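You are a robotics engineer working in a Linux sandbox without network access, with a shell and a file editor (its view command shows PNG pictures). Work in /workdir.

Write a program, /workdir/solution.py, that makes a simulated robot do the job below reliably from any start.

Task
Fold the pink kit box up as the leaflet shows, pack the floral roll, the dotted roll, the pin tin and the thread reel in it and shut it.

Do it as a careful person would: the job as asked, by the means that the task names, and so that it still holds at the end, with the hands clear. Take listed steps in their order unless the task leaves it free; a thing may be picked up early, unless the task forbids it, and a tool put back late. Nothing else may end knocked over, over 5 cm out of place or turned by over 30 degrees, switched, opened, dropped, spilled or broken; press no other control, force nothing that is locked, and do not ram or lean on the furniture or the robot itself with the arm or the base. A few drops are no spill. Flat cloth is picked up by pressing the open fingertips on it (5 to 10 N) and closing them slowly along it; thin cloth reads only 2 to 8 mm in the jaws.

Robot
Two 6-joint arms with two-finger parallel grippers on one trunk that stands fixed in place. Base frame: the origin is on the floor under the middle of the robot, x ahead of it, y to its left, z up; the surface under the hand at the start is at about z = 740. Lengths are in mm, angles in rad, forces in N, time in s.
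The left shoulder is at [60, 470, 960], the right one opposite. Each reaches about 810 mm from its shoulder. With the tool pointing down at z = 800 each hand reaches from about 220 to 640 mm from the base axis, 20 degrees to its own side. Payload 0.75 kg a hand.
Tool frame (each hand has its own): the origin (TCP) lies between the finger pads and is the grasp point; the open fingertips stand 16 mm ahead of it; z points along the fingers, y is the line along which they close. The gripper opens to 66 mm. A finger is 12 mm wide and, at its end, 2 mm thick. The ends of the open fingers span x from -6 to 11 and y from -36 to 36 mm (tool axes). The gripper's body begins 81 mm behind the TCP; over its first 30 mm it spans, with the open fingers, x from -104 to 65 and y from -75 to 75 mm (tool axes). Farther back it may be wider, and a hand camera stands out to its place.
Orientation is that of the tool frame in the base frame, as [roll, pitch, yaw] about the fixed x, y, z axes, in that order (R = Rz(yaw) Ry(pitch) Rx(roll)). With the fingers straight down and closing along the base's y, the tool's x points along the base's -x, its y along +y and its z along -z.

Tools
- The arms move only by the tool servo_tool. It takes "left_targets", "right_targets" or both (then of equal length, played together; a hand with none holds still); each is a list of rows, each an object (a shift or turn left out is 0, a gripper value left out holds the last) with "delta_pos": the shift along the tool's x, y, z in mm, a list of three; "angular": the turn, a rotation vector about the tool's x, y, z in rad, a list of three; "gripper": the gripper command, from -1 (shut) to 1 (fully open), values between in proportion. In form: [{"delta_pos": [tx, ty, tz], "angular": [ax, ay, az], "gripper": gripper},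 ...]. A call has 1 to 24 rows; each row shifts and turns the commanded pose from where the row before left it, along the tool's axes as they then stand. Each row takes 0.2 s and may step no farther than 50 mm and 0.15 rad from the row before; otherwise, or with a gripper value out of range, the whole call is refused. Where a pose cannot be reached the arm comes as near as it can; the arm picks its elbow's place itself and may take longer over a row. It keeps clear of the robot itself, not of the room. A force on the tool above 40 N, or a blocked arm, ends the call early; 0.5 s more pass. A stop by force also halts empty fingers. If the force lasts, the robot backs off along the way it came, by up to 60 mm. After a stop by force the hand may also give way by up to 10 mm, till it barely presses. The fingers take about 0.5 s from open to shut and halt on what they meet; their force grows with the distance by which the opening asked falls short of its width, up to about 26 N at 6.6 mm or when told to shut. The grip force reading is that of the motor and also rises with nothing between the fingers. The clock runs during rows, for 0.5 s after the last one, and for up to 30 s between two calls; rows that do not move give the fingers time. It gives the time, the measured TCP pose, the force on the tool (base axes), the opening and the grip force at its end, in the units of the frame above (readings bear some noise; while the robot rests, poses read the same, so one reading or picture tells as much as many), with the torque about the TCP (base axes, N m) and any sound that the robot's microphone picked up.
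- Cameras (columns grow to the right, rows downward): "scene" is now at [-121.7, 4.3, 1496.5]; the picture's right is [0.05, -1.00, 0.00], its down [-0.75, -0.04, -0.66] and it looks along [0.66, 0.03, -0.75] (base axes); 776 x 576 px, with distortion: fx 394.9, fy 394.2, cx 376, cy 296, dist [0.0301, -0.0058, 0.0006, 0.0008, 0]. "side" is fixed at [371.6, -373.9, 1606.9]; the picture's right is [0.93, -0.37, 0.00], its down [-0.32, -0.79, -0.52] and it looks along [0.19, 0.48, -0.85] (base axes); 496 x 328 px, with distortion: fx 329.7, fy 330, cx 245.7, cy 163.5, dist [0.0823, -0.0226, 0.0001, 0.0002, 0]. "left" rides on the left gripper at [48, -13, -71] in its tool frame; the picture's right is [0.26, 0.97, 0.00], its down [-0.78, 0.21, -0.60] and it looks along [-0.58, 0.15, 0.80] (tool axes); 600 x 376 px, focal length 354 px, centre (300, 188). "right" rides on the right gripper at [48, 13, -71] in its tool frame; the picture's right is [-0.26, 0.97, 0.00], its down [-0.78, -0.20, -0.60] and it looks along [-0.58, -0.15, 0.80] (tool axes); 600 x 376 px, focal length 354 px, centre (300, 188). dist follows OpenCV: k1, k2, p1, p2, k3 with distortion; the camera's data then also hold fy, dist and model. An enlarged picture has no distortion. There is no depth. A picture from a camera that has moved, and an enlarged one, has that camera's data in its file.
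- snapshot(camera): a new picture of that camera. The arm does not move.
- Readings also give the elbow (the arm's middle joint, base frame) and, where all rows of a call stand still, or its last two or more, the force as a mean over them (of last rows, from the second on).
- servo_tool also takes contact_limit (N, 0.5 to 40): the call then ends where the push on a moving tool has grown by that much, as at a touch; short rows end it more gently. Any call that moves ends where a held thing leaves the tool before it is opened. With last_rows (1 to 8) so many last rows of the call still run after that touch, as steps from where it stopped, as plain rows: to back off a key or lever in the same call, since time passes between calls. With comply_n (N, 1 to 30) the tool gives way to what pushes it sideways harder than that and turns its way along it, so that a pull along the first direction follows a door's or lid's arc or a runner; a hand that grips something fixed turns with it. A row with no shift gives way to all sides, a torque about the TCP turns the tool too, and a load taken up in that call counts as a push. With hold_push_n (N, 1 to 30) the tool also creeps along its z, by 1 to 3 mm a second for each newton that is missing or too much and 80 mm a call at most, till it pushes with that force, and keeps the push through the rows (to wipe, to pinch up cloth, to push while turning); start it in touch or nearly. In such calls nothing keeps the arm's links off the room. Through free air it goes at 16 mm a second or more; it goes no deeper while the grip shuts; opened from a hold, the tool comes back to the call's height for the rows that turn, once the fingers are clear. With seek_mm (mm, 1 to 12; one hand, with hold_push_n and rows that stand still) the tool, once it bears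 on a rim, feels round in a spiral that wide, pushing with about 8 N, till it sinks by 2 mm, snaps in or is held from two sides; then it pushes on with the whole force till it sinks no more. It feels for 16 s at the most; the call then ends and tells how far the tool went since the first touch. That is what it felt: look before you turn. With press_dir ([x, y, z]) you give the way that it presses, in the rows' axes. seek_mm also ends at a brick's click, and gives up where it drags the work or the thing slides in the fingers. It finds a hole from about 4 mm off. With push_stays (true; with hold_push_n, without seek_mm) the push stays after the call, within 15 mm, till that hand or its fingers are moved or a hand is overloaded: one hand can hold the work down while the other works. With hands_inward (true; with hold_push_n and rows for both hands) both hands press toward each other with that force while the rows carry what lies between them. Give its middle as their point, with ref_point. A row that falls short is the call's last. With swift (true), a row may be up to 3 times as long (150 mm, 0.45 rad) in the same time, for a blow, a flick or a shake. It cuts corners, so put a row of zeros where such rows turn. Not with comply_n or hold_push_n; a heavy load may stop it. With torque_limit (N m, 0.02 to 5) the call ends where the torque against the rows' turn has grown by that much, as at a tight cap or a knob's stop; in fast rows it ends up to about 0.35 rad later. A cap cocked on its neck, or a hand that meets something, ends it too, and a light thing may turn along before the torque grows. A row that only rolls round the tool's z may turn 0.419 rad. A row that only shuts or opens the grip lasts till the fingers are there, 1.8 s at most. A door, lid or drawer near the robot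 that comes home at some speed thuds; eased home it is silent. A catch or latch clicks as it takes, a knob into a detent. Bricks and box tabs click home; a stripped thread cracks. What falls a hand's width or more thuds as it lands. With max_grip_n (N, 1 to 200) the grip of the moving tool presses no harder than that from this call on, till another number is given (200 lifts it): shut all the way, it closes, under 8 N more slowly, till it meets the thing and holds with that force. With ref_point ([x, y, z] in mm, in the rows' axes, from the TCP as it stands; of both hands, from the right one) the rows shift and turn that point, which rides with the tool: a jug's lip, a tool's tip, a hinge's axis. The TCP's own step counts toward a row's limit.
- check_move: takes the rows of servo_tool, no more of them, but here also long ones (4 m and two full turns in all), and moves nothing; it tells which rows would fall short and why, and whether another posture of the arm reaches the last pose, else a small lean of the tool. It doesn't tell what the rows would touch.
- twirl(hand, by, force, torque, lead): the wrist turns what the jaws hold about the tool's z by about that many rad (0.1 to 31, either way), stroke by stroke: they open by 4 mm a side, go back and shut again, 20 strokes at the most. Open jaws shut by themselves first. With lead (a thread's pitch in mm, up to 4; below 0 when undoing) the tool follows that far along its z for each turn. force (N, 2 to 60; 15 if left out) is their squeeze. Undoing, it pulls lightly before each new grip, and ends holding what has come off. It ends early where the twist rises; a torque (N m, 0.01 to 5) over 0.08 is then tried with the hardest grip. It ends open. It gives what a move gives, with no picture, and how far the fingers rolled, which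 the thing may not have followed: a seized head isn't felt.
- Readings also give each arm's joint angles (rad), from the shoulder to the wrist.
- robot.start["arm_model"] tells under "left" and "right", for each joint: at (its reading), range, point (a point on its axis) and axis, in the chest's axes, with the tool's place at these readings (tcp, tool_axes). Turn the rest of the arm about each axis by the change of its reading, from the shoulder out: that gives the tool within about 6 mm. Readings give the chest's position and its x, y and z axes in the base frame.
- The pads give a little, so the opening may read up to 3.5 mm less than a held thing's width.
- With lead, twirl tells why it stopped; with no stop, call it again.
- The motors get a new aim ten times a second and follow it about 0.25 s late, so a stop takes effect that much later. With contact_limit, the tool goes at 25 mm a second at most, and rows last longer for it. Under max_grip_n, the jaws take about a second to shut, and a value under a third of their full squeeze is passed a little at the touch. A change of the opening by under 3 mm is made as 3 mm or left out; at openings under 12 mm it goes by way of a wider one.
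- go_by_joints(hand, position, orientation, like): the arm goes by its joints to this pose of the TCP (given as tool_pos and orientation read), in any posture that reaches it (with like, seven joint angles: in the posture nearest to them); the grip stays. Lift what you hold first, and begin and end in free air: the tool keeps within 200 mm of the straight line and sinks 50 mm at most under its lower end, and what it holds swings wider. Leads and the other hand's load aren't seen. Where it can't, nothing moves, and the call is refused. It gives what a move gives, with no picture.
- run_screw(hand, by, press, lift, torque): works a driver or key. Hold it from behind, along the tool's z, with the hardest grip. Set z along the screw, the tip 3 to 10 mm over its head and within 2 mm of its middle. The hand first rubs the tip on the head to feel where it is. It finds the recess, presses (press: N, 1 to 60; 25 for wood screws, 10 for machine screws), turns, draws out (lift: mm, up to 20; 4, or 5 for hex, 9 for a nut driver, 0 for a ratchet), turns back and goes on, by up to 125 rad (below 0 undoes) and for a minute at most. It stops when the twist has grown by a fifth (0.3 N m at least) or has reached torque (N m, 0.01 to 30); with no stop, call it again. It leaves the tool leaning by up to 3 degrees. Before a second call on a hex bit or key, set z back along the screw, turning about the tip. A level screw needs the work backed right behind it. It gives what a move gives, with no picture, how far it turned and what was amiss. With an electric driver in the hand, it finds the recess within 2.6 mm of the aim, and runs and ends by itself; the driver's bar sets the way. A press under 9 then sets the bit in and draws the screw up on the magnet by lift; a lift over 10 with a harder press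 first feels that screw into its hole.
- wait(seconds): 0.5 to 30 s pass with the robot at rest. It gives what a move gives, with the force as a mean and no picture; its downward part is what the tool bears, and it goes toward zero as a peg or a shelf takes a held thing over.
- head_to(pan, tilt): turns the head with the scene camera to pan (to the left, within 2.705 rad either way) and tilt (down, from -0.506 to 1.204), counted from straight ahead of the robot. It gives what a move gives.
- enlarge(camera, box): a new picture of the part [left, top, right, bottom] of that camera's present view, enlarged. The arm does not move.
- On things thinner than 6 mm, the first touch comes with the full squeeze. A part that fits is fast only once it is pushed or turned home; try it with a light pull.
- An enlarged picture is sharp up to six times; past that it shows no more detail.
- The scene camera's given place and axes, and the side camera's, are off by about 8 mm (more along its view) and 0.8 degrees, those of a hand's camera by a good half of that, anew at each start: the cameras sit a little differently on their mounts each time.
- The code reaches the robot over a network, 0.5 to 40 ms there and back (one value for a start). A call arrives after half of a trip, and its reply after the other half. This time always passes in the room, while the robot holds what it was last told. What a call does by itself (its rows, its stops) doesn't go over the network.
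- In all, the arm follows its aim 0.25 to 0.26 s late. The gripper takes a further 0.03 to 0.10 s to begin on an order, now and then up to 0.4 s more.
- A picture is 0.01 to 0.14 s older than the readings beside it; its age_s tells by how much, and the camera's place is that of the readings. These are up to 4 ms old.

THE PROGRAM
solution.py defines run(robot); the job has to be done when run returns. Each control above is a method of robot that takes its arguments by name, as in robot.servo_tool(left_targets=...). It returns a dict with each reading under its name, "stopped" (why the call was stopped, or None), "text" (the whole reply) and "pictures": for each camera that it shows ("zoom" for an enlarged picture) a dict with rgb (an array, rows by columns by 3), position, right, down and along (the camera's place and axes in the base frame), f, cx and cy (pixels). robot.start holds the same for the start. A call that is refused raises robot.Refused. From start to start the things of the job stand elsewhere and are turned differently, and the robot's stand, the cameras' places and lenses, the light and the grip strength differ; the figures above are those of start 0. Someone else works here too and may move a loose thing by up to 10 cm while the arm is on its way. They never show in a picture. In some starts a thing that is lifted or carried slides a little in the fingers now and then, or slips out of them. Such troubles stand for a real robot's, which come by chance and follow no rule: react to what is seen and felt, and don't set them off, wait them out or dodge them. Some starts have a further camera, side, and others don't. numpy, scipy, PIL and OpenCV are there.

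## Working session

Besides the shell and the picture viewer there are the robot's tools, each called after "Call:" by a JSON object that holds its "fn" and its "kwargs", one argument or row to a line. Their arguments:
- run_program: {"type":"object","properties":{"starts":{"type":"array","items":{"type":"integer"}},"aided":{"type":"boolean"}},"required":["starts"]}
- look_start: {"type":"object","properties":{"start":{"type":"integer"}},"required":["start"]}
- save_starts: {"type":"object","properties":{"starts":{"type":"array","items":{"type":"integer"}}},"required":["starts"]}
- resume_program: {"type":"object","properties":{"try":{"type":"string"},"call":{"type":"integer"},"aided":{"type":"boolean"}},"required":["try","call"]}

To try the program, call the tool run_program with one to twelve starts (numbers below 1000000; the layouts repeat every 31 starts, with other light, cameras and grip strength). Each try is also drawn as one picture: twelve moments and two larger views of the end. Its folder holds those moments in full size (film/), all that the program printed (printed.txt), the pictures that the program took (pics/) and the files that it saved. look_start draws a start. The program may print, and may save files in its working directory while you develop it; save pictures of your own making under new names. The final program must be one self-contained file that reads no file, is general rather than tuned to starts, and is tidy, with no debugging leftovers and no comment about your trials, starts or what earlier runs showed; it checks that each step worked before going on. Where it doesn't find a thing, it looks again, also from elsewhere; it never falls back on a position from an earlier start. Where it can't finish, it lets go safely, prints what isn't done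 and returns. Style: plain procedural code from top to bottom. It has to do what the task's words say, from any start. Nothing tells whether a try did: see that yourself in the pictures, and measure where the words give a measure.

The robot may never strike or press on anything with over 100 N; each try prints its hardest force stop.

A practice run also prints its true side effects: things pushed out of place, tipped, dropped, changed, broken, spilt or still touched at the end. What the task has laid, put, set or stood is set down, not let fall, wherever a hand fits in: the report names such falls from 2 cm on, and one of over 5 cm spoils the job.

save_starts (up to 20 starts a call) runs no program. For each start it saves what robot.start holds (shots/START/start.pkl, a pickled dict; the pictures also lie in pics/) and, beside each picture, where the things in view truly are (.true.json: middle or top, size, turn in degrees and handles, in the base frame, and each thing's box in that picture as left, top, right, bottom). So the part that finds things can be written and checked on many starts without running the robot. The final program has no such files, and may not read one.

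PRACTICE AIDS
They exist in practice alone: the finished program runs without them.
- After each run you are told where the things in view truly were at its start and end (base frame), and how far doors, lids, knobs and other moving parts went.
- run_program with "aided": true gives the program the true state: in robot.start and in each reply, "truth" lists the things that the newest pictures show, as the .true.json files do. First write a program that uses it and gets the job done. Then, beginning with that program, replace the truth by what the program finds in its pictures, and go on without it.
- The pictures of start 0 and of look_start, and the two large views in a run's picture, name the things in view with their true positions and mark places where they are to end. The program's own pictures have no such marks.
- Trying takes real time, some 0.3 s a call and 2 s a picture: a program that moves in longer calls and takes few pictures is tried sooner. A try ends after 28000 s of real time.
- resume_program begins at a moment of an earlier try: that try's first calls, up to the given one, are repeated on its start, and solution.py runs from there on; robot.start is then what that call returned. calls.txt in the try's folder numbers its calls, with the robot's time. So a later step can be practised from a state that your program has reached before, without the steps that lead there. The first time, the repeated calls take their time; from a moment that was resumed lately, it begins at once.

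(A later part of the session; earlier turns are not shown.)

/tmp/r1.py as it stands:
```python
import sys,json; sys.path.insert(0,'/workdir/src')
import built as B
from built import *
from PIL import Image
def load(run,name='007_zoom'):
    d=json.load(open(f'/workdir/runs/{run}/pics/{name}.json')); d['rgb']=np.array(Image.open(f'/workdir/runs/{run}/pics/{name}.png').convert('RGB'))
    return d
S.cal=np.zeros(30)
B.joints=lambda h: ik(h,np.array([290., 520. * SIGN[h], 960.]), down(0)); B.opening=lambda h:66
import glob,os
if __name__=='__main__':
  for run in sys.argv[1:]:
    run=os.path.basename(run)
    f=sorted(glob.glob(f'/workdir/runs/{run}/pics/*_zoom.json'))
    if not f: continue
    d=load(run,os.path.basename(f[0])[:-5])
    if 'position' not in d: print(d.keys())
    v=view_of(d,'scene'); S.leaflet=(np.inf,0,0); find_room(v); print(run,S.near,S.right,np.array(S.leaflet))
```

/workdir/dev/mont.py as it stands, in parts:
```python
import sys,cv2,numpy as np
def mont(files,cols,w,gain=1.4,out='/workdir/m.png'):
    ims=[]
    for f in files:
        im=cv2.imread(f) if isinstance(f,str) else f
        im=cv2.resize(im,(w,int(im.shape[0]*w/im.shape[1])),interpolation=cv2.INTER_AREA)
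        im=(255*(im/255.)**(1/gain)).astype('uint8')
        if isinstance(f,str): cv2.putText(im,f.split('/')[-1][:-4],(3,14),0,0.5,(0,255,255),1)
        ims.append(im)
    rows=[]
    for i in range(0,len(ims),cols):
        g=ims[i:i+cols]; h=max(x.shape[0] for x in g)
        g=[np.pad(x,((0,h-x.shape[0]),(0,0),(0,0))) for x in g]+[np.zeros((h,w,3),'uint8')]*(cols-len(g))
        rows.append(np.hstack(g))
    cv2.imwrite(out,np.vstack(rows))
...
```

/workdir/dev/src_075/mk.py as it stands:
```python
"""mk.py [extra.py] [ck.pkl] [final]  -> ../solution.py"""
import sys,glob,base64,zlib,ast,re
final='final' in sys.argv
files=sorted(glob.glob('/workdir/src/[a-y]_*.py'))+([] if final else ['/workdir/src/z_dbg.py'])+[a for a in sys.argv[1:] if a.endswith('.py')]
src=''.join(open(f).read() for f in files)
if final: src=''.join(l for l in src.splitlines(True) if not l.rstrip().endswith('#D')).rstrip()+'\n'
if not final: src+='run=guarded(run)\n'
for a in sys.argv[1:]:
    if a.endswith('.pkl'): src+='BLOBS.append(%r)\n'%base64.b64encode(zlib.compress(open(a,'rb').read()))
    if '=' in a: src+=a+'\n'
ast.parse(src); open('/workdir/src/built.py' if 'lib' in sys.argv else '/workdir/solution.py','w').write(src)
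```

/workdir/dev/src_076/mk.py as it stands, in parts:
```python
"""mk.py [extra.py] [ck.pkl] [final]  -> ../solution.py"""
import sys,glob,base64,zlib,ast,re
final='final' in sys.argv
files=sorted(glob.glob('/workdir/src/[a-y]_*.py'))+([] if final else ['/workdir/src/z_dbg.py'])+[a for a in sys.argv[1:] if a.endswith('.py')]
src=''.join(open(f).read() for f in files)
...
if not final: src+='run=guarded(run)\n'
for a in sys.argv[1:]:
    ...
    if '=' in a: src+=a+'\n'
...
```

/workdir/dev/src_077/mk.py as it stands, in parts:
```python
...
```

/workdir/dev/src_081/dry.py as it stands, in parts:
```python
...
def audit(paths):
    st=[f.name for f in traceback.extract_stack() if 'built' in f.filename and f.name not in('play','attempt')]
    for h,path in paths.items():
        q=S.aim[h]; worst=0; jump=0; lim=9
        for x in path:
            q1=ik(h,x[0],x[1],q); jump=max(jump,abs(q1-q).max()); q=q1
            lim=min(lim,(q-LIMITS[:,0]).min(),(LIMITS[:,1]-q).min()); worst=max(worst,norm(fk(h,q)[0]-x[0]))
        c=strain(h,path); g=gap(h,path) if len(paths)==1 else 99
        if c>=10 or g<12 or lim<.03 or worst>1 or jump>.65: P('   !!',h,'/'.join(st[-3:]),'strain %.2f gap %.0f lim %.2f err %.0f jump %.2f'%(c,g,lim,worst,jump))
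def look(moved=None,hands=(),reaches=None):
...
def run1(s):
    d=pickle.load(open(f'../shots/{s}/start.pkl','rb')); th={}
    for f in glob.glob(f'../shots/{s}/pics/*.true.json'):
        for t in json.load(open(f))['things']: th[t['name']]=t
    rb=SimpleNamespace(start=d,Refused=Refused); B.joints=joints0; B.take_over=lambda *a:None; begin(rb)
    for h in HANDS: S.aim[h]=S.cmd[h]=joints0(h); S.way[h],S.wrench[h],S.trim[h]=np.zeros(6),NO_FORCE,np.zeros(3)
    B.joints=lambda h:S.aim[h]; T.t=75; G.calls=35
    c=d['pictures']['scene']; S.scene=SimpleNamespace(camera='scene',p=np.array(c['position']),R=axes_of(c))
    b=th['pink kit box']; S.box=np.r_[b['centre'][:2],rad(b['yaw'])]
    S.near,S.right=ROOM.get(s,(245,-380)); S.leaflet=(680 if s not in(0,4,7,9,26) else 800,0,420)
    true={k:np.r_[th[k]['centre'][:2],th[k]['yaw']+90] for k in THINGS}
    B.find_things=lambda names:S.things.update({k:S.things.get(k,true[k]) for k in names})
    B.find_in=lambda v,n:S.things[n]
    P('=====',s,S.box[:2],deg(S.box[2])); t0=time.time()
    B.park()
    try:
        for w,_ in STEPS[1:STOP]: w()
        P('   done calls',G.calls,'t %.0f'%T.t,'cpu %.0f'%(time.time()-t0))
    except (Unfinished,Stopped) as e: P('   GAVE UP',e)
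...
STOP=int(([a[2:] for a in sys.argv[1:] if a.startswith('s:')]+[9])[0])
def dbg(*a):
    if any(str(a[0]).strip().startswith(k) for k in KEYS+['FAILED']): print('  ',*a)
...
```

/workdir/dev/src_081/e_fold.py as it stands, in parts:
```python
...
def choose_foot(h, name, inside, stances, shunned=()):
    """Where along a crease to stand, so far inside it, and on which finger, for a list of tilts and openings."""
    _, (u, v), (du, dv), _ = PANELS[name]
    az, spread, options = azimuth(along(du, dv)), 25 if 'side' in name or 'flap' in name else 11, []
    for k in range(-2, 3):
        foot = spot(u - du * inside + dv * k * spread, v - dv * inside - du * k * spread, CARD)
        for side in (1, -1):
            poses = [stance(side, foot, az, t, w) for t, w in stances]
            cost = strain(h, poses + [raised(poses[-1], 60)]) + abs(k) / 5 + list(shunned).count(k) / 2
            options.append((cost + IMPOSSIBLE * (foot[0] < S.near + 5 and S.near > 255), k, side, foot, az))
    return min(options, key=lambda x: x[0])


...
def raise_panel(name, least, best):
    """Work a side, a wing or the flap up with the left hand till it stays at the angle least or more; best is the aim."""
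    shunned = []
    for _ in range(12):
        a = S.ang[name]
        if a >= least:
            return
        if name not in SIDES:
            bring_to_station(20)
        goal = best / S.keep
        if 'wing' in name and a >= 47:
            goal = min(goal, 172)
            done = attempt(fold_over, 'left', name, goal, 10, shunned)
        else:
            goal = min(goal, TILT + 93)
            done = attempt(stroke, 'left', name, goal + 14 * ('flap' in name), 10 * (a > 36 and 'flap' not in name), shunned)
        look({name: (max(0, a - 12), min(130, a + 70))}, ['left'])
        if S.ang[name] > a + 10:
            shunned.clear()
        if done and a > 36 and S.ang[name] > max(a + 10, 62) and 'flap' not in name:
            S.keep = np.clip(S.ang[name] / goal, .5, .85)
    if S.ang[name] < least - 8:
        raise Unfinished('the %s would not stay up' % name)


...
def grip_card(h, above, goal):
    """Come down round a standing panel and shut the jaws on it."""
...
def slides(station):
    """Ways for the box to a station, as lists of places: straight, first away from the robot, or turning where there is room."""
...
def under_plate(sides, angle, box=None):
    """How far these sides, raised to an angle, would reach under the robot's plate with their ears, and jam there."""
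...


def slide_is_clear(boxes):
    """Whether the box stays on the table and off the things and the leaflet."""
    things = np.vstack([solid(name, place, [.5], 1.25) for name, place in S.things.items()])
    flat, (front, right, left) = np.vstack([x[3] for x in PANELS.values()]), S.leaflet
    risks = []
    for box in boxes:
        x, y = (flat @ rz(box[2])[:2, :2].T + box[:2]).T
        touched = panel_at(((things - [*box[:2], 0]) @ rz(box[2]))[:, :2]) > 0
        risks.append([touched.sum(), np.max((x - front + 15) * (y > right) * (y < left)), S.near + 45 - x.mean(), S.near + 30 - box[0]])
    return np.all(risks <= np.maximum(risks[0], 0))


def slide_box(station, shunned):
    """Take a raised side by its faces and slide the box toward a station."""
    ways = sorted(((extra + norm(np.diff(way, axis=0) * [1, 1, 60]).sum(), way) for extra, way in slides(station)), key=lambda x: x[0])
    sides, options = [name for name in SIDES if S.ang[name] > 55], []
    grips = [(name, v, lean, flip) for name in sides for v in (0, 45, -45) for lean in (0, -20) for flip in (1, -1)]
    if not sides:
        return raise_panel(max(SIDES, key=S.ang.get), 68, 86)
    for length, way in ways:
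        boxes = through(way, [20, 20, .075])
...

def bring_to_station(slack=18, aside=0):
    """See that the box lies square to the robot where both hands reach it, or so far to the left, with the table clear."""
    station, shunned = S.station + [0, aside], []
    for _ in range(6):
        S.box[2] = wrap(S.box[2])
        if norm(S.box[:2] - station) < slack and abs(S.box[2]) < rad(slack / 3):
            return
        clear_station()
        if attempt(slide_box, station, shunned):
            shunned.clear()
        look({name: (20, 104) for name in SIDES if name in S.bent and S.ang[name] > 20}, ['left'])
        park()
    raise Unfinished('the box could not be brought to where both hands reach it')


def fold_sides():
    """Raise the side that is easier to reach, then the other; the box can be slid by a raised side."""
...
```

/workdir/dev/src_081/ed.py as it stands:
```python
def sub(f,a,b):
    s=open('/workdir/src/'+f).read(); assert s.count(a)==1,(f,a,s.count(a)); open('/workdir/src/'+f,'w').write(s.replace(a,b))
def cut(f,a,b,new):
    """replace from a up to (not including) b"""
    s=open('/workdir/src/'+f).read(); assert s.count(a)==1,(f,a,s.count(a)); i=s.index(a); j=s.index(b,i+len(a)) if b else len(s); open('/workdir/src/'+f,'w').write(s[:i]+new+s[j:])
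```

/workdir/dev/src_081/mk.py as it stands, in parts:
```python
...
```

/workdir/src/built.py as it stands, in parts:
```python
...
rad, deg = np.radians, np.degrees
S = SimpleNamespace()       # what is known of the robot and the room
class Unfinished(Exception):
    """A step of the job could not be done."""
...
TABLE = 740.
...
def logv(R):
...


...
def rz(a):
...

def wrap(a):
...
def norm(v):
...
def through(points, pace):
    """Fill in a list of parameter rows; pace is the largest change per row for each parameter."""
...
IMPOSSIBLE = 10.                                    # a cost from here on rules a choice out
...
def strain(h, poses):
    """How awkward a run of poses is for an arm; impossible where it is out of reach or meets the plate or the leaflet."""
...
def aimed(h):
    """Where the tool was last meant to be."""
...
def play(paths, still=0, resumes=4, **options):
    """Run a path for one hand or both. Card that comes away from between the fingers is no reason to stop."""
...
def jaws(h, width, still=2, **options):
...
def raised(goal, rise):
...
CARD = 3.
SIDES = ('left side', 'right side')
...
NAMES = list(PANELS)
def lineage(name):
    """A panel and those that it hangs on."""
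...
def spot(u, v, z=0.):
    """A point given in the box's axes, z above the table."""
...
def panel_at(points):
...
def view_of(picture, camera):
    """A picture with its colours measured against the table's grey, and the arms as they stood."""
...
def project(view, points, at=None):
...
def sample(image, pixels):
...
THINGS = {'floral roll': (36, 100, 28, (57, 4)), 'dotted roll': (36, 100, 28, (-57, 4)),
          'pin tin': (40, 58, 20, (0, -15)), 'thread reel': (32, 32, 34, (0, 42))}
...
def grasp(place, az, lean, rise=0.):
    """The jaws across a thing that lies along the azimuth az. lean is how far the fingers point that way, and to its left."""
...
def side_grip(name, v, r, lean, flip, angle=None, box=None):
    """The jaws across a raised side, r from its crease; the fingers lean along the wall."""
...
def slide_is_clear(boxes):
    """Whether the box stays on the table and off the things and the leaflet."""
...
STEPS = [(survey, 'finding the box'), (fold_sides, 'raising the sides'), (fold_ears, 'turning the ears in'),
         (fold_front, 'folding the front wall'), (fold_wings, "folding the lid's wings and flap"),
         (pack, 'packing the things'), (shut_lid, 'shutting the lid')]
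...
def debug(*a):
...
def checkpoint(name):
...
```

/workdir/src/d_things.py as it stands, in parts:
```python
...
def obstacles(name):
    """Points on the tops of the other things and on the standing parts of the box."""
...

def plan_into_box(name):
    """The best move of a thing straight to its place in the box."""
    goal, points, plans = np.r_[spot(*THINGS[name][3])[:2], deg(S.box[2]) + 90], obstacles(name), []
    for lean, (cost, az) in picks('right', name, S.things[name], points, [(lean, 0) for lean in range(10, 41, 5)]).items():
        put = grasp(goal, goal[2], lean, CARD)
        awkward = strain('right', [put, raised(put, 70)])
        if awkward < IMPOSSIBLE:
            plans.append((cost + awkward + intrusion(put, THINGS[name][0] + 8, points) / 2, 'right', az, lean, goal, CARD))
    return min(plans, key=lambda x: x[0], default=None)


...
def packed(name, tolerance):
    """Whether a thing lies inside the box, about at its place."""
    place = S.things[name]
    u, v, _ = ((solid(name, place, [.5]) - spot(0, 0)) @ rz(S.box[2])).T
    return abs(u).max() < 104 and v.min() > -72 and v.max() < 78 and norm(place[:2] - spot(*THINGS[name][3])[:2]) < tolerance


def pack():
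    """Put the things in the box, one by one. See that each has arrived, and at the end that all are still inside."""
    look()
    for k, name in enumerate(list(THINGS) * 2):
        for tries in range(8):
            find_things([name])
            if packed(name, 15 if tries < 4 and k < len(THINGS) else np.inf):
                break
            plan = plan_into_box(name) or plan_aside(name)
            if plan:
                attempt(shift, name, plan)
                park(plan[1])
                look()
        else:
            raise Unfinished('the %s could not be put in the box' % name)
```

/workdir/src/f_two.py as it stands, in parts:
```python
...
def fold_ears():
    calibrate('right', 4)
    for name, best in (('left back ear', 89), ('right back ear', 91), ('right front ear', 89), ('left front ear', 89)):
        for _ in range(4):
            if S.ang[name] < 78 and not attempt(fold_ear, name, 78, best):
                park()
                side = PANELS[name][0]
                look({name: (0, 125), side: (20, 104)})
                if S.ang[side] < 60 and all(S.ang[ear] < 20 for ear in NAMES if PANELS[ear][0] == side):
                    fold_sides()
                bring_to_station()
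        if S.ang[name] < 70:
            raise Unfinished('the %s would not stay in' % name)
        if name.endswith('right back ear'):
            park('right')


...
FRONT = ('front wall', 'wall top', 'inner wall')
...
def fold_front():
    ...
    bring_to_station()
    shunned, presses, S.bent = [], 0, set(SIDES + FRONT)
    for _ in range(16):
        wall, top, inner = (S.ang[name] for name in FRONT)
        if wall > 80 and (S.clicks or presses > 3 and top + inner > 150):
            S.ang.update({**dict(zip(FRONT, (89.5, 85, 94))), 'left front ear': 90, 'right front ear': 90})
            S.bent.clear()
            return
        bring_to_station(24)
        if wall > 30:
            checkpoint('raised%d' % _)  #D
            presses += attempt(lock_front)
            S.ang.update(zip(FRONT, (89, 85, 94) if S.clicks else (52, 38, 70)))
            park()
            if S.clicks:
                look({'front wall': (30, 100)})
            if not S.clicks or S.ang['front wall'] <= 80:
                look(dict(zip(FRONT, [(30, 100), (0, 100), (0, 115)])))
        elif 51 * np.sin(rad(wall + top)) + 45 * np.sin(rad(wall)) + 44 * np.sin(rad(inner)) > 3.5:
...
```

```bash
cd /workdir/src; cat > /tmp/r2.py <<'E'
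import sys,json; sys.path.insert(0,'/workdir/src')
import built as B
from built import *
S.cal=np.zeros(30); S.near,S.right,S.leaflet=264,-492,(793,-42,441)
S.ang=dict.fromkeys(NAMES,0.); S.box=np.array([521,177,rad(8)])
S.things={'floral roll':np.array([566,-194,90.]),'dotted roll':np.array([489,-249,130.]),'pin tin':np.array([390,-250,0.]),'thread reel':np.array([305,-157,0.])}
for a in (56,60,64,68,70,72,76,80,84):
    S.ang['left side']=a
    boxes=through([S.box,np.r_[400,230,0]],[20,20,.075])
    print(a,slide_is_clear(boxes),[ '%.1f'%strain('left',[side_grip('left side', v, 24, lean, flip, box=box) for box in boxes[:-1:4] + boxes[-1:]]) for v in (0,45,-45) for lean in (0,-20) for flip in (1,-1)])
    boxes=through([S.box,np.r_[400,60,0]],[20,20,.075])
    print(a,slide_is_clear(boxes),[ '%.1f'%strain('left',[side_grip('left side', v, 24, lean, flip, box=box) for box in boxes[:-1:4] + boxes[-1:]]) for v in (0,45,-45) for lean in (0,-20) for flip in (1,-1)])
E
python3 /tmp/r2.py; grep -n -E "enlarge|snapshot" ../runs/081_start195/calls.txt | tail -16
```

```text
56 True ['10.2', '10.2', '10.2', '10.2', '10.2', '10.2', '10.2', '10.2', '10.2', '10.2', '10.2', '10.2']
56 True ['10.2', '10.2', '10.2', '10.2', '10.2', '10.2', '10.2', '10.2', '10.2', '10.2', '10.2', '10.2']
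60 True ['10.2', '10.2', '10.1', '10.1', '10.2', '10.2', '10.1', '10.1', '10.2', '10.2', '10.1', '10.1']
60 True ['10.2', '10.2', '10.1', '10.1', '10.2', '10.2', '10.1', '10.1', '10.2', '10.2', '10.1', '10.1']
64 True ['10.1', '10.1', '10.1', '10.1', '10.1', '10.1', '10.1', '10.1', '10.1', '10.5', '10.1', '10.1']
64 True ['10.1', '10.1', '10.1', '10.1', '10.1', '10.1', '10.1', '10.1', '10.1', '10.3', '10.1', '10.1']
68 True ['10.0', '10.4', '10.3', '10.3', '10.0', '10.5', '10.4', '10.4', '10.0', '10.3', '10.0', '12.0']
68 True ['10.0', '10.2', '10.0', '10.5', '10.0', '10.2', '10.1', '10.9', '10.0', '10.1', '10.0', '10.3']
70 True ['10.0', '10.3', '10.3', '10.3', '10.0', '10.3', '10.3', '10.3', '10.0', '10.2', '10.2', '10.3']
70 True ['10.0', '10.1', '1.4', '10.3', '10.0', '10.2', '10.0', '10.6', '10.0', '10.1', '0.8', '10.2']
72 True ['0.3', '10.2', '10.2', '10.1', '0.3', '10.2', '10.3', '10.3', '0.3', '10.1', '10.2', '10.2']
72 True ['0.3', '10.1', '1.4', '10.1', '0.3', '10.1', '10.0', '10.2', '0.3', '10.0', '0.8', '10.0']
76 True ['0.4', '2.9', '10.0', '10.0', '0.4', '2.9', '3.5', '2.2', '0.4', '2.9', '10.0', '10.1']
76 True ['0.4', '2.9', '1.2', '3.0', '0.4', '2.9', '1.7', '3.3', '0.4', '2.9', '0.8', '2.8']
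80 True ['0.5', '2.7', '2.5', '2.0', '0.6', '2.6', '2.7', '1.8', '0.5', '2.8', '2.1', '2.3']
80 True ['0.5', '2.8', '1.1', '2.5', '0.6', '2.8', '1.3', '2.6', '0.5', '2.8', '0.9', '2.6']
84 True ['0.6', '2.5', '1.9', '2.0', '0.7', '2.5', '2.0', '1.8', '0.6', '2.6', '1.6', '2.1']
84 True ['0.6', '2.7', '1.2', '2.3', '0.7', '2.7', '1.3', '2.1', '0.6', '2.8', '1.0', '2.5']
38:38 65.0 s snapshot
40:40 69.0 s enlarge
41:41 69.1 s snapshot
44:44 76.7 s enlarge
45:45 76.8 s snapshot
63:63 108.4 s enlarge
64:64 108.4 s snapshot
75:75 127.9 s enlarge
76:76 128.0 s snapshot
91:91 162.0 s enlarge
92:92 162.0 s snapshot
93:93 162.5 s enlarge
96:96 171.1 s enlarge
104:104 187.7 s enlarge
106:106 192.7 s enlarge
114:114 207.6 s enlarge
```

```bash
cd /workdir/src; cat > /tmp/r3.py <<'E'
exec(open('/tmp/r1.py').read().split("if __name__")[0])
d=load('081_start193'); v=view_of(d,'scene')
G2=np.stack(np.meshgrid(np.arange(480,240,-.5),np.arange(450,-150,-.5),[TABLE],indexing='ij'),-1)[:,:,0]
px=project(v,G2); im=np.stack([sample(d['rgb'][...,k],px) for k in range(3)],-1)
for x in range(260,480,20): cv2.putText(im,str(x),(0,int((480-x)*2)),0,.4,(255,255,0)); im[int((480-x)*2),30:60]=255
Image.fromarray(im).save('/workdir/m.png')
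E
python3 /tmp/r3.py; ls ../runs/081_start193/pics | tail -8; tail -30 ../runs/081_start193/calls.txt | tr '\n' ';'; grep -h room ../runs/07*_start{0,7,31,38}/log.txt
```

```text
410_zoom.json
410_zoom.png
411_left.json
411_left.png
412_zoom.json
412_zoom.png
413_left.json
413_left.png
336 706.9 s servo_tool;337 708.4 s servo_tool;338 709.5 s servo_tool;339 711.1 s servo_tool;340 714.0 s servo_tool;341 714.0 s enlarge;342 714.4 s enlarge;343 714.4 s snapshot;344 714.8 s enlarge;345 714.9 s snapshot;346 715.3 s enlarge;347 715.4 s snapshot;348 715.8 s enlarge;349 715.9 s snapshot;350 716.2 s enlarge;351 716.3 s snapshot;352 716.7 s enlarge;353 716.7 s snapshot;354 717.1 s enlarge;355 717.2 s snapshot;356 717.5 s enlarge;357 717.6 s snapshot;358 718.0 s enlarge;359 718.1 s snapshot;360 718.4 s enlarge;361 718.5 s snapshot;362 718.9 s enlarge;363 719.0 s snapshot;364 719.3 s enlarge;365 719.4 s snapshot;room 306.0 -447.0 (np.float64(829.0), np.float64(-111.0), np.float64(348.0))
room 306.0 -348.0 (np.float64(814.0), np.float64(-12.0), np.float64(456.0))grep: ../runs/07*_start31/log.txt: No such file or directory
grep: ../runs/07*_start38/log.txt: No such file or directory
```

View /workdir/m.png

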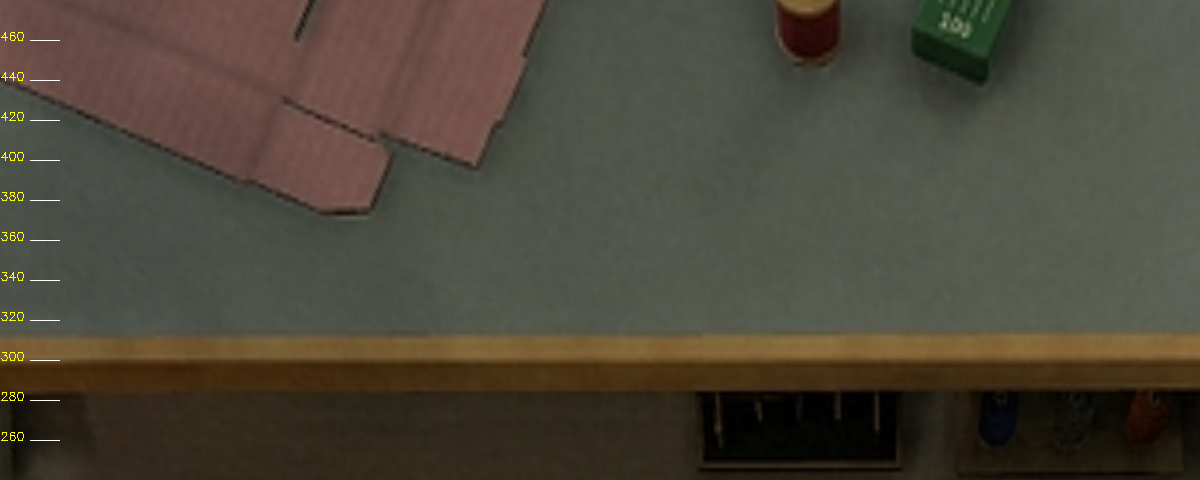

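```bash
cd /workdir/src; cat > /tmp/e.py <<'E'
from ed import *
f='e_fold.py'
sub(f,"(foot[0] < S.near + 5 and S.near > 255)","(foot[0] < S.near - 3 and S.near > 255)")
sub(f,"""    shunned = []
    for _ in range(12):
        a = S.ang[name]
        if a >= least:
            return
        if name not in SIDES:
            bring_to_station(20)
""","""    shunned, done = [], True
    for _ in range(12):
        a = S.ang[name]
        if a >= least:
            return
        if name not in SIDES:
            bring_to_station(20 if done else 9)
""")
cut(f,"def slide_box(station, shunned):","def bring_to_station(",'''def towing(grip, boxes, r=24):
    """The left hand's poses as it holds a side, sets that nearly upright, and takes the box through some places."""
    name, v, lean, flip = grip
    upright = max(S.ang[name], 80)
    angles = np.arange(S.ang[name] + 8, upright - 2, 6)
    return [side_grip(name, v, r, lean, flip, *x) for x in [(a, boxes[0]) for a in angles] + [(upright, box) for box in boxes]]


def slide_box(station, shunned):
    """Take a raised side by its faces and slide the box toward a station."""
    ways = sorted(((extra + norm(np.diff(way, axis=0) * [1, 1, 60]).sum(), way) for extra, way in slides(station)), key=lambda x: x[0])
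    sides, options = [name for name in SIDES if S.ang[name] > 55], []
    grips = [(name, v, lean, flip) for name in sides for v in (0, 45, -45) for lean in (0, -20) for flip in (1, -1)]
    if not sides:
        return raise_panel(max(SIDES, key=S.ang.get), 68, 86)
    for length, way in ways:
        boxes = through(way, [20, 20, .075])
        if len(options) < 12 and slide_is_clear(boxes):
            length += 40 * max(0, *(under_plate(sides, 80, box) for box in boxes[len(boxes) // 6::2]))
            costs = [(strain('left', towing(grip, boxes[:-1:4] + boxes[-1:])) + abs(grip[1]) / 90 - grip[2] / 30, grip) for grip in grips]
            possible = [(cost + length / 200 + shunned.count(grip[0]), grip, boxes) for cost, grip in costs if cost < IMPOSSIBLE]
            options += sorted(possible, key=lambda x: x[0])[:1]
    if not options:
        raise Unfinished('there is no way to slide the box to where both hands reach it')
    cost, grip, boxes = min(options, key=lambda x: x[0])
    debug('slide cost %.1f' % cost, grip, len(boxes), boxes[len(boxes) // 2], boxes[-1])  #D
    shunned.append(grip[0])
    path = towing(grip, boxes)
    grip_card('left', towing(grip, boxes, 62)[0], path[0])
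    try:
        play({'left': path}, 2)
    finally:
        p, R = aimed('left')
        S.box = boxes[np.argmin([norm(x[0] - p) + 50 * norm(logv(R.T @ x[1])) for x in path[-len(boxes):]])]
    jaws('left', 45)
    play({'left': [towing(grip, boxes, r)[-1] for r in (35, 55, 85, 120)]}, 1)


''')
E
PYTHONPATH=. python3 /tmp/e.py; sed -n 270,320p e_fold.py; cat dd.sh; python3 mk.py lib; nproc
```

```text
def slide_box(station, shunned):
    """Take a raised side by its faces and slide the box toward a station."""
    ways = sorted(((extra + norm(np.diff(way, axis=0) * [1, 1, 60]).sum(), way) for extra, way in slides(station)), key=lambda x: x[0])
    sides, options = [name for name in SIDES if S.ang[name] > 55], []
    grips = [(name, v, lean, flip) for name in sides for v in (0, 45, -45) for lean in (0, -20) for flip in (1, -1)]
    if not sides:
        return raise_panel(max(SIDES, key=S.ang.get), 68, 86)
    for length, way in ways:
        boxes = through(way, [20, 20, .075])
        if len(options) < 12 and slide_is_clear(boxes):
            length += 40 * max(0, *(under_plate(sides, 80, box) for box in boxes[len(boxes) // 6::2]))
            costs = [(strain('left', towing(grip, boxes[:-1:4] + boxes[-1:])) + abs(grip[1]) / 90 - grip[2] / 30, grip) for grip in grips]
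            possible = [(cost + length / 200 + shunned.count(grip[0]), grip, boxes) for cost, grip in costs if cost < IMPOSSIBLE]
            options += sorted(possible, key=lambda x: x[0])[:1]
    if not options:
        raise Unfinished('there is no way to slide the box to where both hands reach it')
    cost, grip, boxes = min(options, key=lambda x: x[0])
    debug('slide cost %.1f' % cost, grip, len(boxes), boxes[len(boxes) // 2], boxes[-1])  #D
    shunned.append(grip[0])
    path = towing(grip, boxes)
    grip_card('left', towing(grip, boxes, 62)[0], path[0])
    try:
        play({'left': path}, 2)
    finally:
        p, R = aimed('left')
        S.box = boxes[np.argmin([norm(x[0] - p) + 50 * norm(logv(R.T @ x[1])) for x in path[-len(boxes):]])]
    jaws('left', 45)
    play({'left': [towing(grip, boxes, r)[-1] for r in (35, 55, 85, 120)]}, 1)


def bring_to_station(slack=18, aside=0):
    """See that the box lies square to the robot where both hands reach it, or so far to the left, with the table clear."""
    station, shunned = S.station + [0, aside], []
    for _ in range(6):
        S.box[2] = wrap(S.box[2])
        if norm(S.box[:2] - station) < slack and abs(S.box[2]) < rad(slack / 3):
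            return
        clear_station()
        if attempt(slide_box, station, shunned):
            shunned.clear()
        look({name: (20, 104) for name in SIDES if name in S.bent and S.ang[name] > 20}, ['left'])
        park()
    raise Unfinished('the box could not be brought to where both hands reach it')


def fold_sides():
    """Raise the side that is easier to reach, then the other; the box can be slid by a raised side."""
    S.station = np.array([np.clip(S.near + 102, 400, 408), 60.])
    def effort(name):
        cost, _, _, foot, _ = choose_foot('left', name, 14, [(-3, 65), (20, 55), (TILT, 50)])
cd /workdir/src; python3 mk.py lib; (python3 dry.py $(seq 0 15) "$@" > /tmp/d1.txt 2>&1 &  python3 dry.py $(seq 16 30) "$@" > /tmp/d2.txt 2>&1; wait); cat /tmp/d1.txt /tmp/d2.txt | cut -c1-150 > /tmp/d.txt
2
```

```bash
cd /workdir/src; python3 - <<'E'
s=open('dry.py').read()
s=s.replace("        for w,_ in STEPS[1:STOP]: w()\n","""        for k,(w,_) in enumerate(STEPS[1:STOP]):
            if PERT and k: S.box=np.r_[S.station,0]+np.array(PERT[0])*[1,1,rad(1)]*(.45 if k==1 else .88 if k==2 else 1)
            w()
""")
s=s.replace("def dbg(*a):","PERT=[eval(a[2:]) for a in sys.argv[1:] if a.startswith('p:')]\ndef dbg(*a):")
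s=s.replace(" or jump>.65"," or jump>1.2")
open('dry.py','w').write(s)
E
(for p in 19,0,6 19,0,-6 -19,0,6 -19,0,-6 0,19,6 0,19,-6 0,-19,6 0,-19,-6; do echo "## $p"; python3 dry.py 7 p:$p; done > /tmp/p1.txt 2>&1 &
for p in 19,0,6 19,0,-6 -19,0,6 -19,0,-6 0,19,6 0,19,-6 0,-19,6 0,-19,-6; do echo "## $p"; python3 dry.py 9 p:$p; done > /tmp/p2.txt 2>&1; wait); cat /tmp/p1.txt /tmp/p2.txt | grep -v ===== | uniq | cut -c1-130 | head -120
```

```text
## 19,0,6
   !! right clamp_side/grip_card/travel strain 10.35 gap 125 lim -0.04 err 27 jump 0.18
   !! right clamp_side/grip_card/go strain 10.28 gap 218 lim -0.11 err 20 jump 0.02
   !! right clamp_side/grip_card/jaws strain 10.16 gap 225 lim -0.11 err 0 jump 0.00
   !! right fold_ears/fold_ear/clamp_side strain 10.28 gap 225 lim -0.11 err 20 jump 0.00
   !! right fold_ears/fold_ear/lift_off strain 10.16 gap 156 lim -0.11 err 4 jump 0.03
   !! right fold_ears/park strain 10.09 gap 155 lim 0.01 err 1 jump 0.45
   !! right fold_front/stroke strain 10.09 gap 310 lim -0.04 err 0 jump 0.18
   !! right fold_front/stroke/step_off strain 10.09 gap 310 lim -0.04 err 0 jump 0.00
   !! right fold_front/stroke/step_off strain 10.08 gap 312 lim -0.03 err 0 jump 0.03
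   GAVE UP the floral roll could not be put in the box
## 19,0,-6
   !! right fold_front/stroke strain 10.08 gap 305 lim -0.03 err 0 jump 0.19
   !! right fold_front/stroke/step_off strain 10.08 gap 305 lim -0.03 err 0 jump 0.00
   !! right fold_front/stroke/step_off strain 10.06 gap 307 lim -0.01 err 0 jump 0.04
   !! left fold_front/lock_front/press_wall_top strain 10.06 gap 26 lim 0.02 err 0 jump 0.25
   !! left fold_front/lock_front/press_wall_top strain 10.06 gap 26 lim 0.01 err 0 jump 0.02
   !! left fold_front/lock_front/press_wall_top strain 10.05 gap 27 lim 0.00 err 0 jump 0.01
   !! left fold_front/lock_front/press_wall_top strain 10.05 gap 28 lim 0.00 err 0 jump 0.00
   !! left fold_front/lock_front/press_wall_top strain 10.06 gap 27 lim 0.00 err 0 jump 0.02
   !! left fold_front/lock_front/go strain 10.01 gap 27 lim 0.09 err 0 jump 0.12
   done calls 409 t 1086 cpu 7
## -19,0,6
   FAILED stroke the left lid wing is out of reach
   done calls 403 t 1080 cpu 7
## -19,0,-6
   done calls 409 t 1083 cpu 7
## 0,19,6
   !! right clamp_side/grip_card/travel strain 10.34 gap 125 lim -0.04 err 26 jump 0.20
   !! right clamp_side/grip_card/go strain 10.27 gap 218 lim -0.11 err 18 jump 0.02
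   !! right clamp_side/grip_card/jaws strain 10.16 gap 225 lim -0.11 err 0 jump 0.00
   !! right fold_ears/fold_ear/clamp_side strain 10.27 gap 225 lim -0.11 err 18 jump 0.00
   !! right fold_ears/fold_ear/lift_off strain 10.16 gap 156 lim -0.11 err 4 jump 0.03
   !! right fold_ears/park strain 10.09 gap 154 lim 0.01 err 1 jump 0.46
   !! right fold_front/stroke strain 10.11 gap 290 lim -0.06 err 0 jump 0.20
   !! right fold_front/stroke/step_off strain 10.11 gap 290 lim -0.06 err 0 jump 0.00
   !! right fold_front/stroke/step_off strain 10.09 gap 292 lim -0.04 err 0 jump 0.04
   GAVE UP the floral roll could not be put in the box
## 0,19,-6
   !! right fold_front/stroke strain 10.11 gap 284 lim -0.06 err 0 jump 0.22
   !! right fold_front/stroke/step_off strain 10.11 gap 284 lim -0.06 err 0 jump 0.00
   !! right fold_front/stroke/step_off strain 10.09 gap 286 lim -0.04 err 0 jump 0.05
   done calls 412 t 1098 cpu 6
## 0,-19,6
   done calls 410 t 1084 cpu 7
## 0,-19,-6
   !! left fold_front/lock_front/press_wall_top strain 10.06 gap 26 lim 0.03 err 0 jump 0.25
   !! left fold_front/lock_front/press_wall_top strain 10.05 gap 26 lim 0.02 err 0 jump 0.02
   !! left fold_front/lock_front/press_wall_top strain 10.05 gap 27 lim 0.01 err 0 jump 0.01
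   !! left fold_front/lock_front/press_wall_top strain 10.04 gap 28 lim 0.01 err 0 jump 0.00
   !! left fold_front/lock_front/press_wall_top strain 10.05 gap 27 lim 0.01 err 0 jump 0.02
   done calls 409 t 1086 cpu 6
## 19,0,6
   !! right fold_front/stroke strain 10.05 gap 308 lim 0.00 err 0 jump 0.15
   !! right fold_front/stroke/step_off strain 10.05 gap 308 lim 0.00 err 0 jump 0.00
   !! right fold_front/stroke/step_off strain 10.03 gap 310 lim 0.02 err 0 jump 0.03
   GAVE UP the floral roll could not be put in the box
## 19,0,-6
   !! right fold_front/stroke strain 10.03 gap 303 lim 0.02 err 0 jump 0.16
   !! right fold_front/stroke/step_off strain 10.03 gap 303 lim 0.02 err 0 jump 0.00
   !! right fold_front/stroke/step_off strain 10.02 gap 305 lim 0.03 err 0 jump 0.03
   !! left fold_front/lock_front/press_wall_top strain 10.01 gap 26 lim 0.09 err 0 jump 0.18
   !! left fold_front/lock_front/press_wall_top strain 10.00 gap 26 lim 0.08 err 0 jump 0.02
   done calls 385 t 1023 cpu 4
## -19,0,6
   FAILED stroke the left lid wing is out of reach
   done calls 379 t 1025 cpu 4
## -19,0,-6
   done calls 384 t 1025 cpu 4
## 0,19,6
   !! right fold_front/stroke strain 10.09 gap 288 lim -0.04 err 0 jump 0.18
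   !! right fold_front/stroke/step_off strain 10.09 gap 288 lim -0.04 err 0 jump 0.00
   !! right fold_front/stroke/step_off strain 10.08 gap 291 lim -0.03 err 0 jump 0.04
   !! left raise_panel/stroke/grazing_tilt strain 10.00 gap 420 lim 0.70 err 0 jump 0.26
   GAVE UP the floral roll could not be put in the box
## 0,19,-6
   !! right fold_front/stroke strain 10.08 gap 284 lim -0.03 err 0 jump 0.20
   !! right fold_front/stroke/step_off strain 10.08 gap 284 lim -0.03 err 0 jump 0.00
   !! right fold_front/stroke/step_off strain 10.07 gap 286 lim -0.02 err 0 jump 0.04
   done calls 385 t 1023 cpu 4
## 0,-19,6
   !! left raise_panel/stroke/grazing_tilt strain 10.00 gap 383 lim 0.81 err 0 jump 0.24
   done calls 385 t 1025 cpu 4
## 0,-19,-6
   done calls 385 t 1026 cpu 4
```

```bash
cd /workdir/src; cat > /tmp/r4.py <<'E'
import sys,json; sys.path.insert(0,'/workdir/src')
from built import *
S.cal=np.zeros(30); S.near,S.right,S.leaflet=306,-392,(793,-42,441)
S.ang=dict.fromkeys(NAMES,0.)
for yaw in (-4,0,4,6):
  print('yaw',yaw)
  for dx in (-12,0,6,12,18,24):
    row=[]
    for dy in (-20,-10,0,6,12,18,24,30):
        S.box=np.array([408+dx,60+dy,rad(yaw)]); name='floral roll'
        goal=np.r_[spot(*THINGS[name][3])[:2], deg(S.box[2]) + 90]
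        ok=[lean for lean in range(10,51,5) if strain('right',[grasp(goal,goal[2],(lean,0),CARD), raised(grasp(goal,goal[2],(lean,0),CARD),70)])<10]
        row.append(min(ok,default=99))
    print(dx,row)
E
python3 /tmp/r4.py; for d in ../runs/07[78]_*; do grep -B1 "== fold_wings" $d/log.txt | head -1 | cut -c1-40; done | awk '{print $4,$5,$6}' | tr '\n' ';'; echo; for d in ../runs/07[78]_*; do grep -B6 "== fold_ears" $d/log.txt | grep " box " | tail -1 | cut -c1-40; done | awk '{print $4,$5,$6}' | tr '\n' ';'; grep -c "^slide" ../runs/07[78]_*/log.txt | cut -d: -f2 | tr '\n' ' '
```

```text
yaw -4
-12 [20, 25, 25, 30, 30, 30, 35, 35]
0 [25, 25, 30, 30, 35, 35, 40, 40]
6 [25, 30, 30, 35, 35, 40, 40, 45]
12 [25, 30, 35, 35, 40, 40, 45, 45]
18 [30, 30, 35, 40, 40, 45, 45, 99]
24 [30, 35, 40, 40, 45, 45, 99, 99]
yaw 0
-12 [20, 25, 30, 30, 35, 35, 40, 40]
0 [25, 30, 35, 35, 40, 40, 45, 50]
6 [30, 30, 35, 40, 40, 45, 50, 99]
12 [30, 35, 40, 40, 45, 50, 99, 99]
18 [30, 35, 40, 45, 50, 99, 99, 99]
24 [35, 40, 45, 50, 99, 99, 99, 99]
yaw 4
-12 [25, 30, 35, 35, 40, 40, 45, 99]
0 [30, 35, 40, 40, 45, 99, 99, 99]
6 [30, 35, 40, 45, 99, 99, 99, 99]
12 [35, 40, 45, 99, 99, 99, 99, 99]
18 [35, 45, 99, 99, 99, 99, 99, 99]
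24 [40, 99, 99, 99, 99, 99, 99, 99]
yaw 6
-12 [25, 30, 35, 40, 40, 45, 99, 99]
0 [30, 35, 40, 45, 99, 99, 99, 99]
6 [35, 40, 50, 99, 99, 99, 99, 99]
12 [35, 45, 99, 99, 99, 99, 99, 99]
18 [40, 99, 99, 99, 99, 99, 99, 99]
24 [50, 99, 99, 99, 99, 99, 99, 99]
395 70 2.3;387 61 1.8;386 62 2.6;405 54 0.9;391 63 3.4;396 56 1.6;395 59 3.0;389 59 1.5;389 64 1.7;395 54 3.0;383 57 1.8;397 60 1.0;386 62 2.6;388 55 2.5;398 56 1.2;388 69 1.2;393 51 2.3;393 57 1.6;
408 67 1.3;402 63 0.4;399 62 0.2;406 57 1.6;406 63 1.1;402 59 1.6;405 62 1.5;397 64 1.6;403 68 0.9;399 64 0.9;398 62 0.6;404 57 0.8;399 64 1.1;400 61 1.1;402 64 0.4;401 63 1.4;407 56 1.2;402 61 0.9;1 1 2 1 1 2 1 1 6 2 2 1 1 2 2 2 1 2 2 2 
```

```bash
cd /workdir/src; cat > /tmp/e.py <<'E'
from ed import *
f='e_fold.py'
sub(f,"""    for _ in range(6):
        S.box[2] = wrap(S.box[2])
        if norm(S.box[:2] - station) < slack and abs(S.box[2]) < rad(slack / 3):
""","""    for allowed in slack + np.array([0, 0, 1, 2, 4, 6, 8, 10]):
        S.box[2] = wrap(S.box[2])
        if norm(S.box[:2] - station) < allowed and abs(S.box[2]) < rad(allowed / 3):
""")
sub(f,"""    risks = []
    for box in boxes:""","""    risks, lying = [], [k for k, name in enumerate(NAMES, 1) if sum(map(S.ang.get, lineage(name))) < 85]
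    for box in boxes:""")
sub(f,"touched = panel_at(((things - [*box[:2], 0]) @ rz(box[2]))[:, :2]) > 0","touched = np.isin(panel_at(((things - [*box[:2], 0]) @ rz(box[2]))[:, :2]), lying)")
f='f_two.py'
sub(f,"""                    fold_sides()
                bring_to_station()""","""                    fold_sides()
                bring_to_station(7)""")
sub(f,"""    bring_to_station()
    shunned, presses, S.bent = [], 0, set(SIDES + FRONT)
    for _ in range(16):""","""    bring_to_station(15)
    shunned, presses, S.bent = [], 0, set(SIDES + FRONT)
    for tries in range(16):""")
sub(f,"bring_to_station(24)","bring_to_station(25 - tries)")
sub(f,"checkpoint('raised%d' % _)","checkpoint('raised%d' % tries)")
sub('e_fold.py',"def bring_to_station(slack=18, aside=0):","def bring_to_station(slack, aside=0):")
f='d_things.py'
sub(f,'''def plan_into_box(name):
    """The best move of a thing straight to its place in the box."""
    goal, points, plans = np.r_[spot(*THINGS[name][3])[:2], deg(S.box[2]) + 90], obstacles(name), []
''','''def berth(name):
    """A thing's place in the box."""
    return np.r_[spot(*THINGS[name][3])[:2], deg(S.box[2]) + 90]


def plan_into_box(name):
    """The best move of a thing straight to its place in the box."""
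    goal, points, plans = berth(name), obstacles(name), []
''')
sub(f,"norm(place[:2] - spot(*THINGS[name][3])[:2]) < tolerance","norm((place - berth(name))[:2]) < tolerance")
sub(f,"""    look()
    for k, name in enumerate(list(THINGS) * 2):""","""    look()
    if any(strain('right', [grasp(goal, goal[2], (36, 0), CARD)]) >= IMPOSSIBLE for goal in map(berth, THINGS)):
        bring_to_station(9, -12)
    for k, name in enumerate(list(THINGS) * 2):""")
E
PYTHONPATH=. python3 /tmp/e.py; grep -n "bring_to_station" [a-y]_*.py; python3 mk.py lib
(for p in 19,0,6 0,19,6 ; do echo "## $p"; python3 dry.py 7 p:$p v:slide; done > /tmp/p1.txt 2>&1 &
for p in 19,0,6 0,19,6; do echo "## $p"; python3 dry.py 9 p:$p v:slide; done > /tmp/p2.txt 2>&1; wait); cat /tmp/p1.txt /tmp/p2.txt | grep -v -E "=====|fold_ear|clamp_side" | uniq | cut -c1-130 | head -60; sh dd.sh; grep -v -E "=====|done" /tmp/d.txt | head -30; grep -c done /tmp/d.txt
```

```text
d_things.py:260:        bring_to_station(9, -12)
e_fold.py:192:            bring_to_station(20 if done else 9)
e_fold.py:301:def bring_to_station(slack, aside=0):
e_fold.py:325:                bring_to_station(30, 170)
e_fold.py:329:        bring_to_station(9)
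f_two.py:72:                bring_to_station(7)
f_two.py:216:    bring_to_station(15)
f_two.py:224:        bring_to_station(25 - tries)
## 19,0,6
   slide cost 2.5 ('left side', 0, 0, 1) 8 [463.3 263.4  -0.2] [408. 230.   0.]
   slide cost 1.4 ('left side', 0, 0, 1) 10 [408.  135.6   0. ] [408.  60.   0.]
   slide cost 0.5 ('left side', 0, 0, 1) 3 [416.4  60.    0. ] [408.  60.   0.]
   slide cost 0.5 ('left side', 0, 0, 1) 3 [417.5  54.    0.1] [408.  48.   0.]
   done calls 424 t 1130 cpu 7
## 0,19,6
   slide cost 2.5 ('left side', 0, 0, 1) 8 [463.3 263.4  -0.2] [408. 230.   0.]
   slide cost 1.4 ('left side', 0, 0, 1) 10 [408.  135.6   0. ] [408.  60.   0.]
   slide cost 0.5 ('left side', 0, 0, 1) 3 [408.   68.4   0. ] [408.  60.   0.]
   slide cost 0.6 ('left side', 0, 0, 1) 3 [408.   63.5   0.1] [408.  48.   0.]
   done calls 425 t 1129 cpu 7
## 19,0,6
   slide cost 1.1 ('left side', 0, 0, 1) 7 [454.  203.    0.1] [400. 230.   0.]
   slide cost 1.3 ('left side', 0, 0, 1) 10 [400.  135.6   0. ] [400.  60.   0.]
   slide cost 0.5 ('left side', 0, 0, 1) 3 [408.4  60.    0. ] [400.  60.   0.]
   slide cost 0.5 ('left side', 0, 0, 1) 3 [409.5  54.    0.1] [400.  48.   0.]
   done calls 399 t 1061 cpu 5
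## 0,19,6
   slide cost 1.1 ('left side', 0, 0, 1) 7 [454.  203.    0.1] [400. 230.   0.]
   slide cost 1.3 ('left side', 0, 0, 1) 10 [400.  135.6   0. ] [400.  60.   0.]
   slide cost 0.5 ('left side', 0, 0, 1) 3 [400.   68.4   0. ] [400.  60.   0.]
   !! left raise_panel/stroke/grazing_tilt strain 10.00 gap 420 lim 0.70 err 0 jump 0.26
   slide cost 0.6 ('left side', 0, 0, 1) 3 [400.   63.5   0.1] [400.  48.   0.]
   done calls 399 t 1065 cpu 5
   !! right park strain 10.02 gap 99 lim 0.22 err 0 jump 0.44
   !! left raise_panel/stroke/grazing_tilt strain 10.02 gap 460 lim 0.61 err 0 jump 0.33
   !! left raise_panel/stroke/grazing_tilt strain 10.02 gap 343 lim 0.81 err 0 jump 0.22
31
```

```bash
cd /workdir/src; python3 mk.py; df -h /workdir | tail -1; cat ../s.sh
```

```text
/dev/vda        252G   17G   65G  21% /
#!/bin/sh
# s.sh RUN : compact trouble summary
for d in /workdir/runs/$1_start*; do
  echo "## $(basename $d) $(head -c 110 $d/printed.txt | head -1)"
  grep '^==' $d/log.txt | grep -E 'survey|fold_sides|fold_ears|fold_front|fold_wings|pack|shut' | sed -E 's/== (fold_)?([a-z_]+) done: call [0-9]+, clock ([0-9]+).*/\2 \3/' | tr '\n' ' '; echo
  grep -n -e '^STOP' -e '^FAILED' -e ASTRAY -e REFUSED -e 'LOOK FAILED' -e Traceback -e Error $d/log.txt | grep -v -e 'held thing' -e 'FAILED.*stopped in' | sed -E 's/the force on the tool passed its limit at//; s/\(the readings.*//' | cut -c1-100 | head -${2:-8}
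done
```

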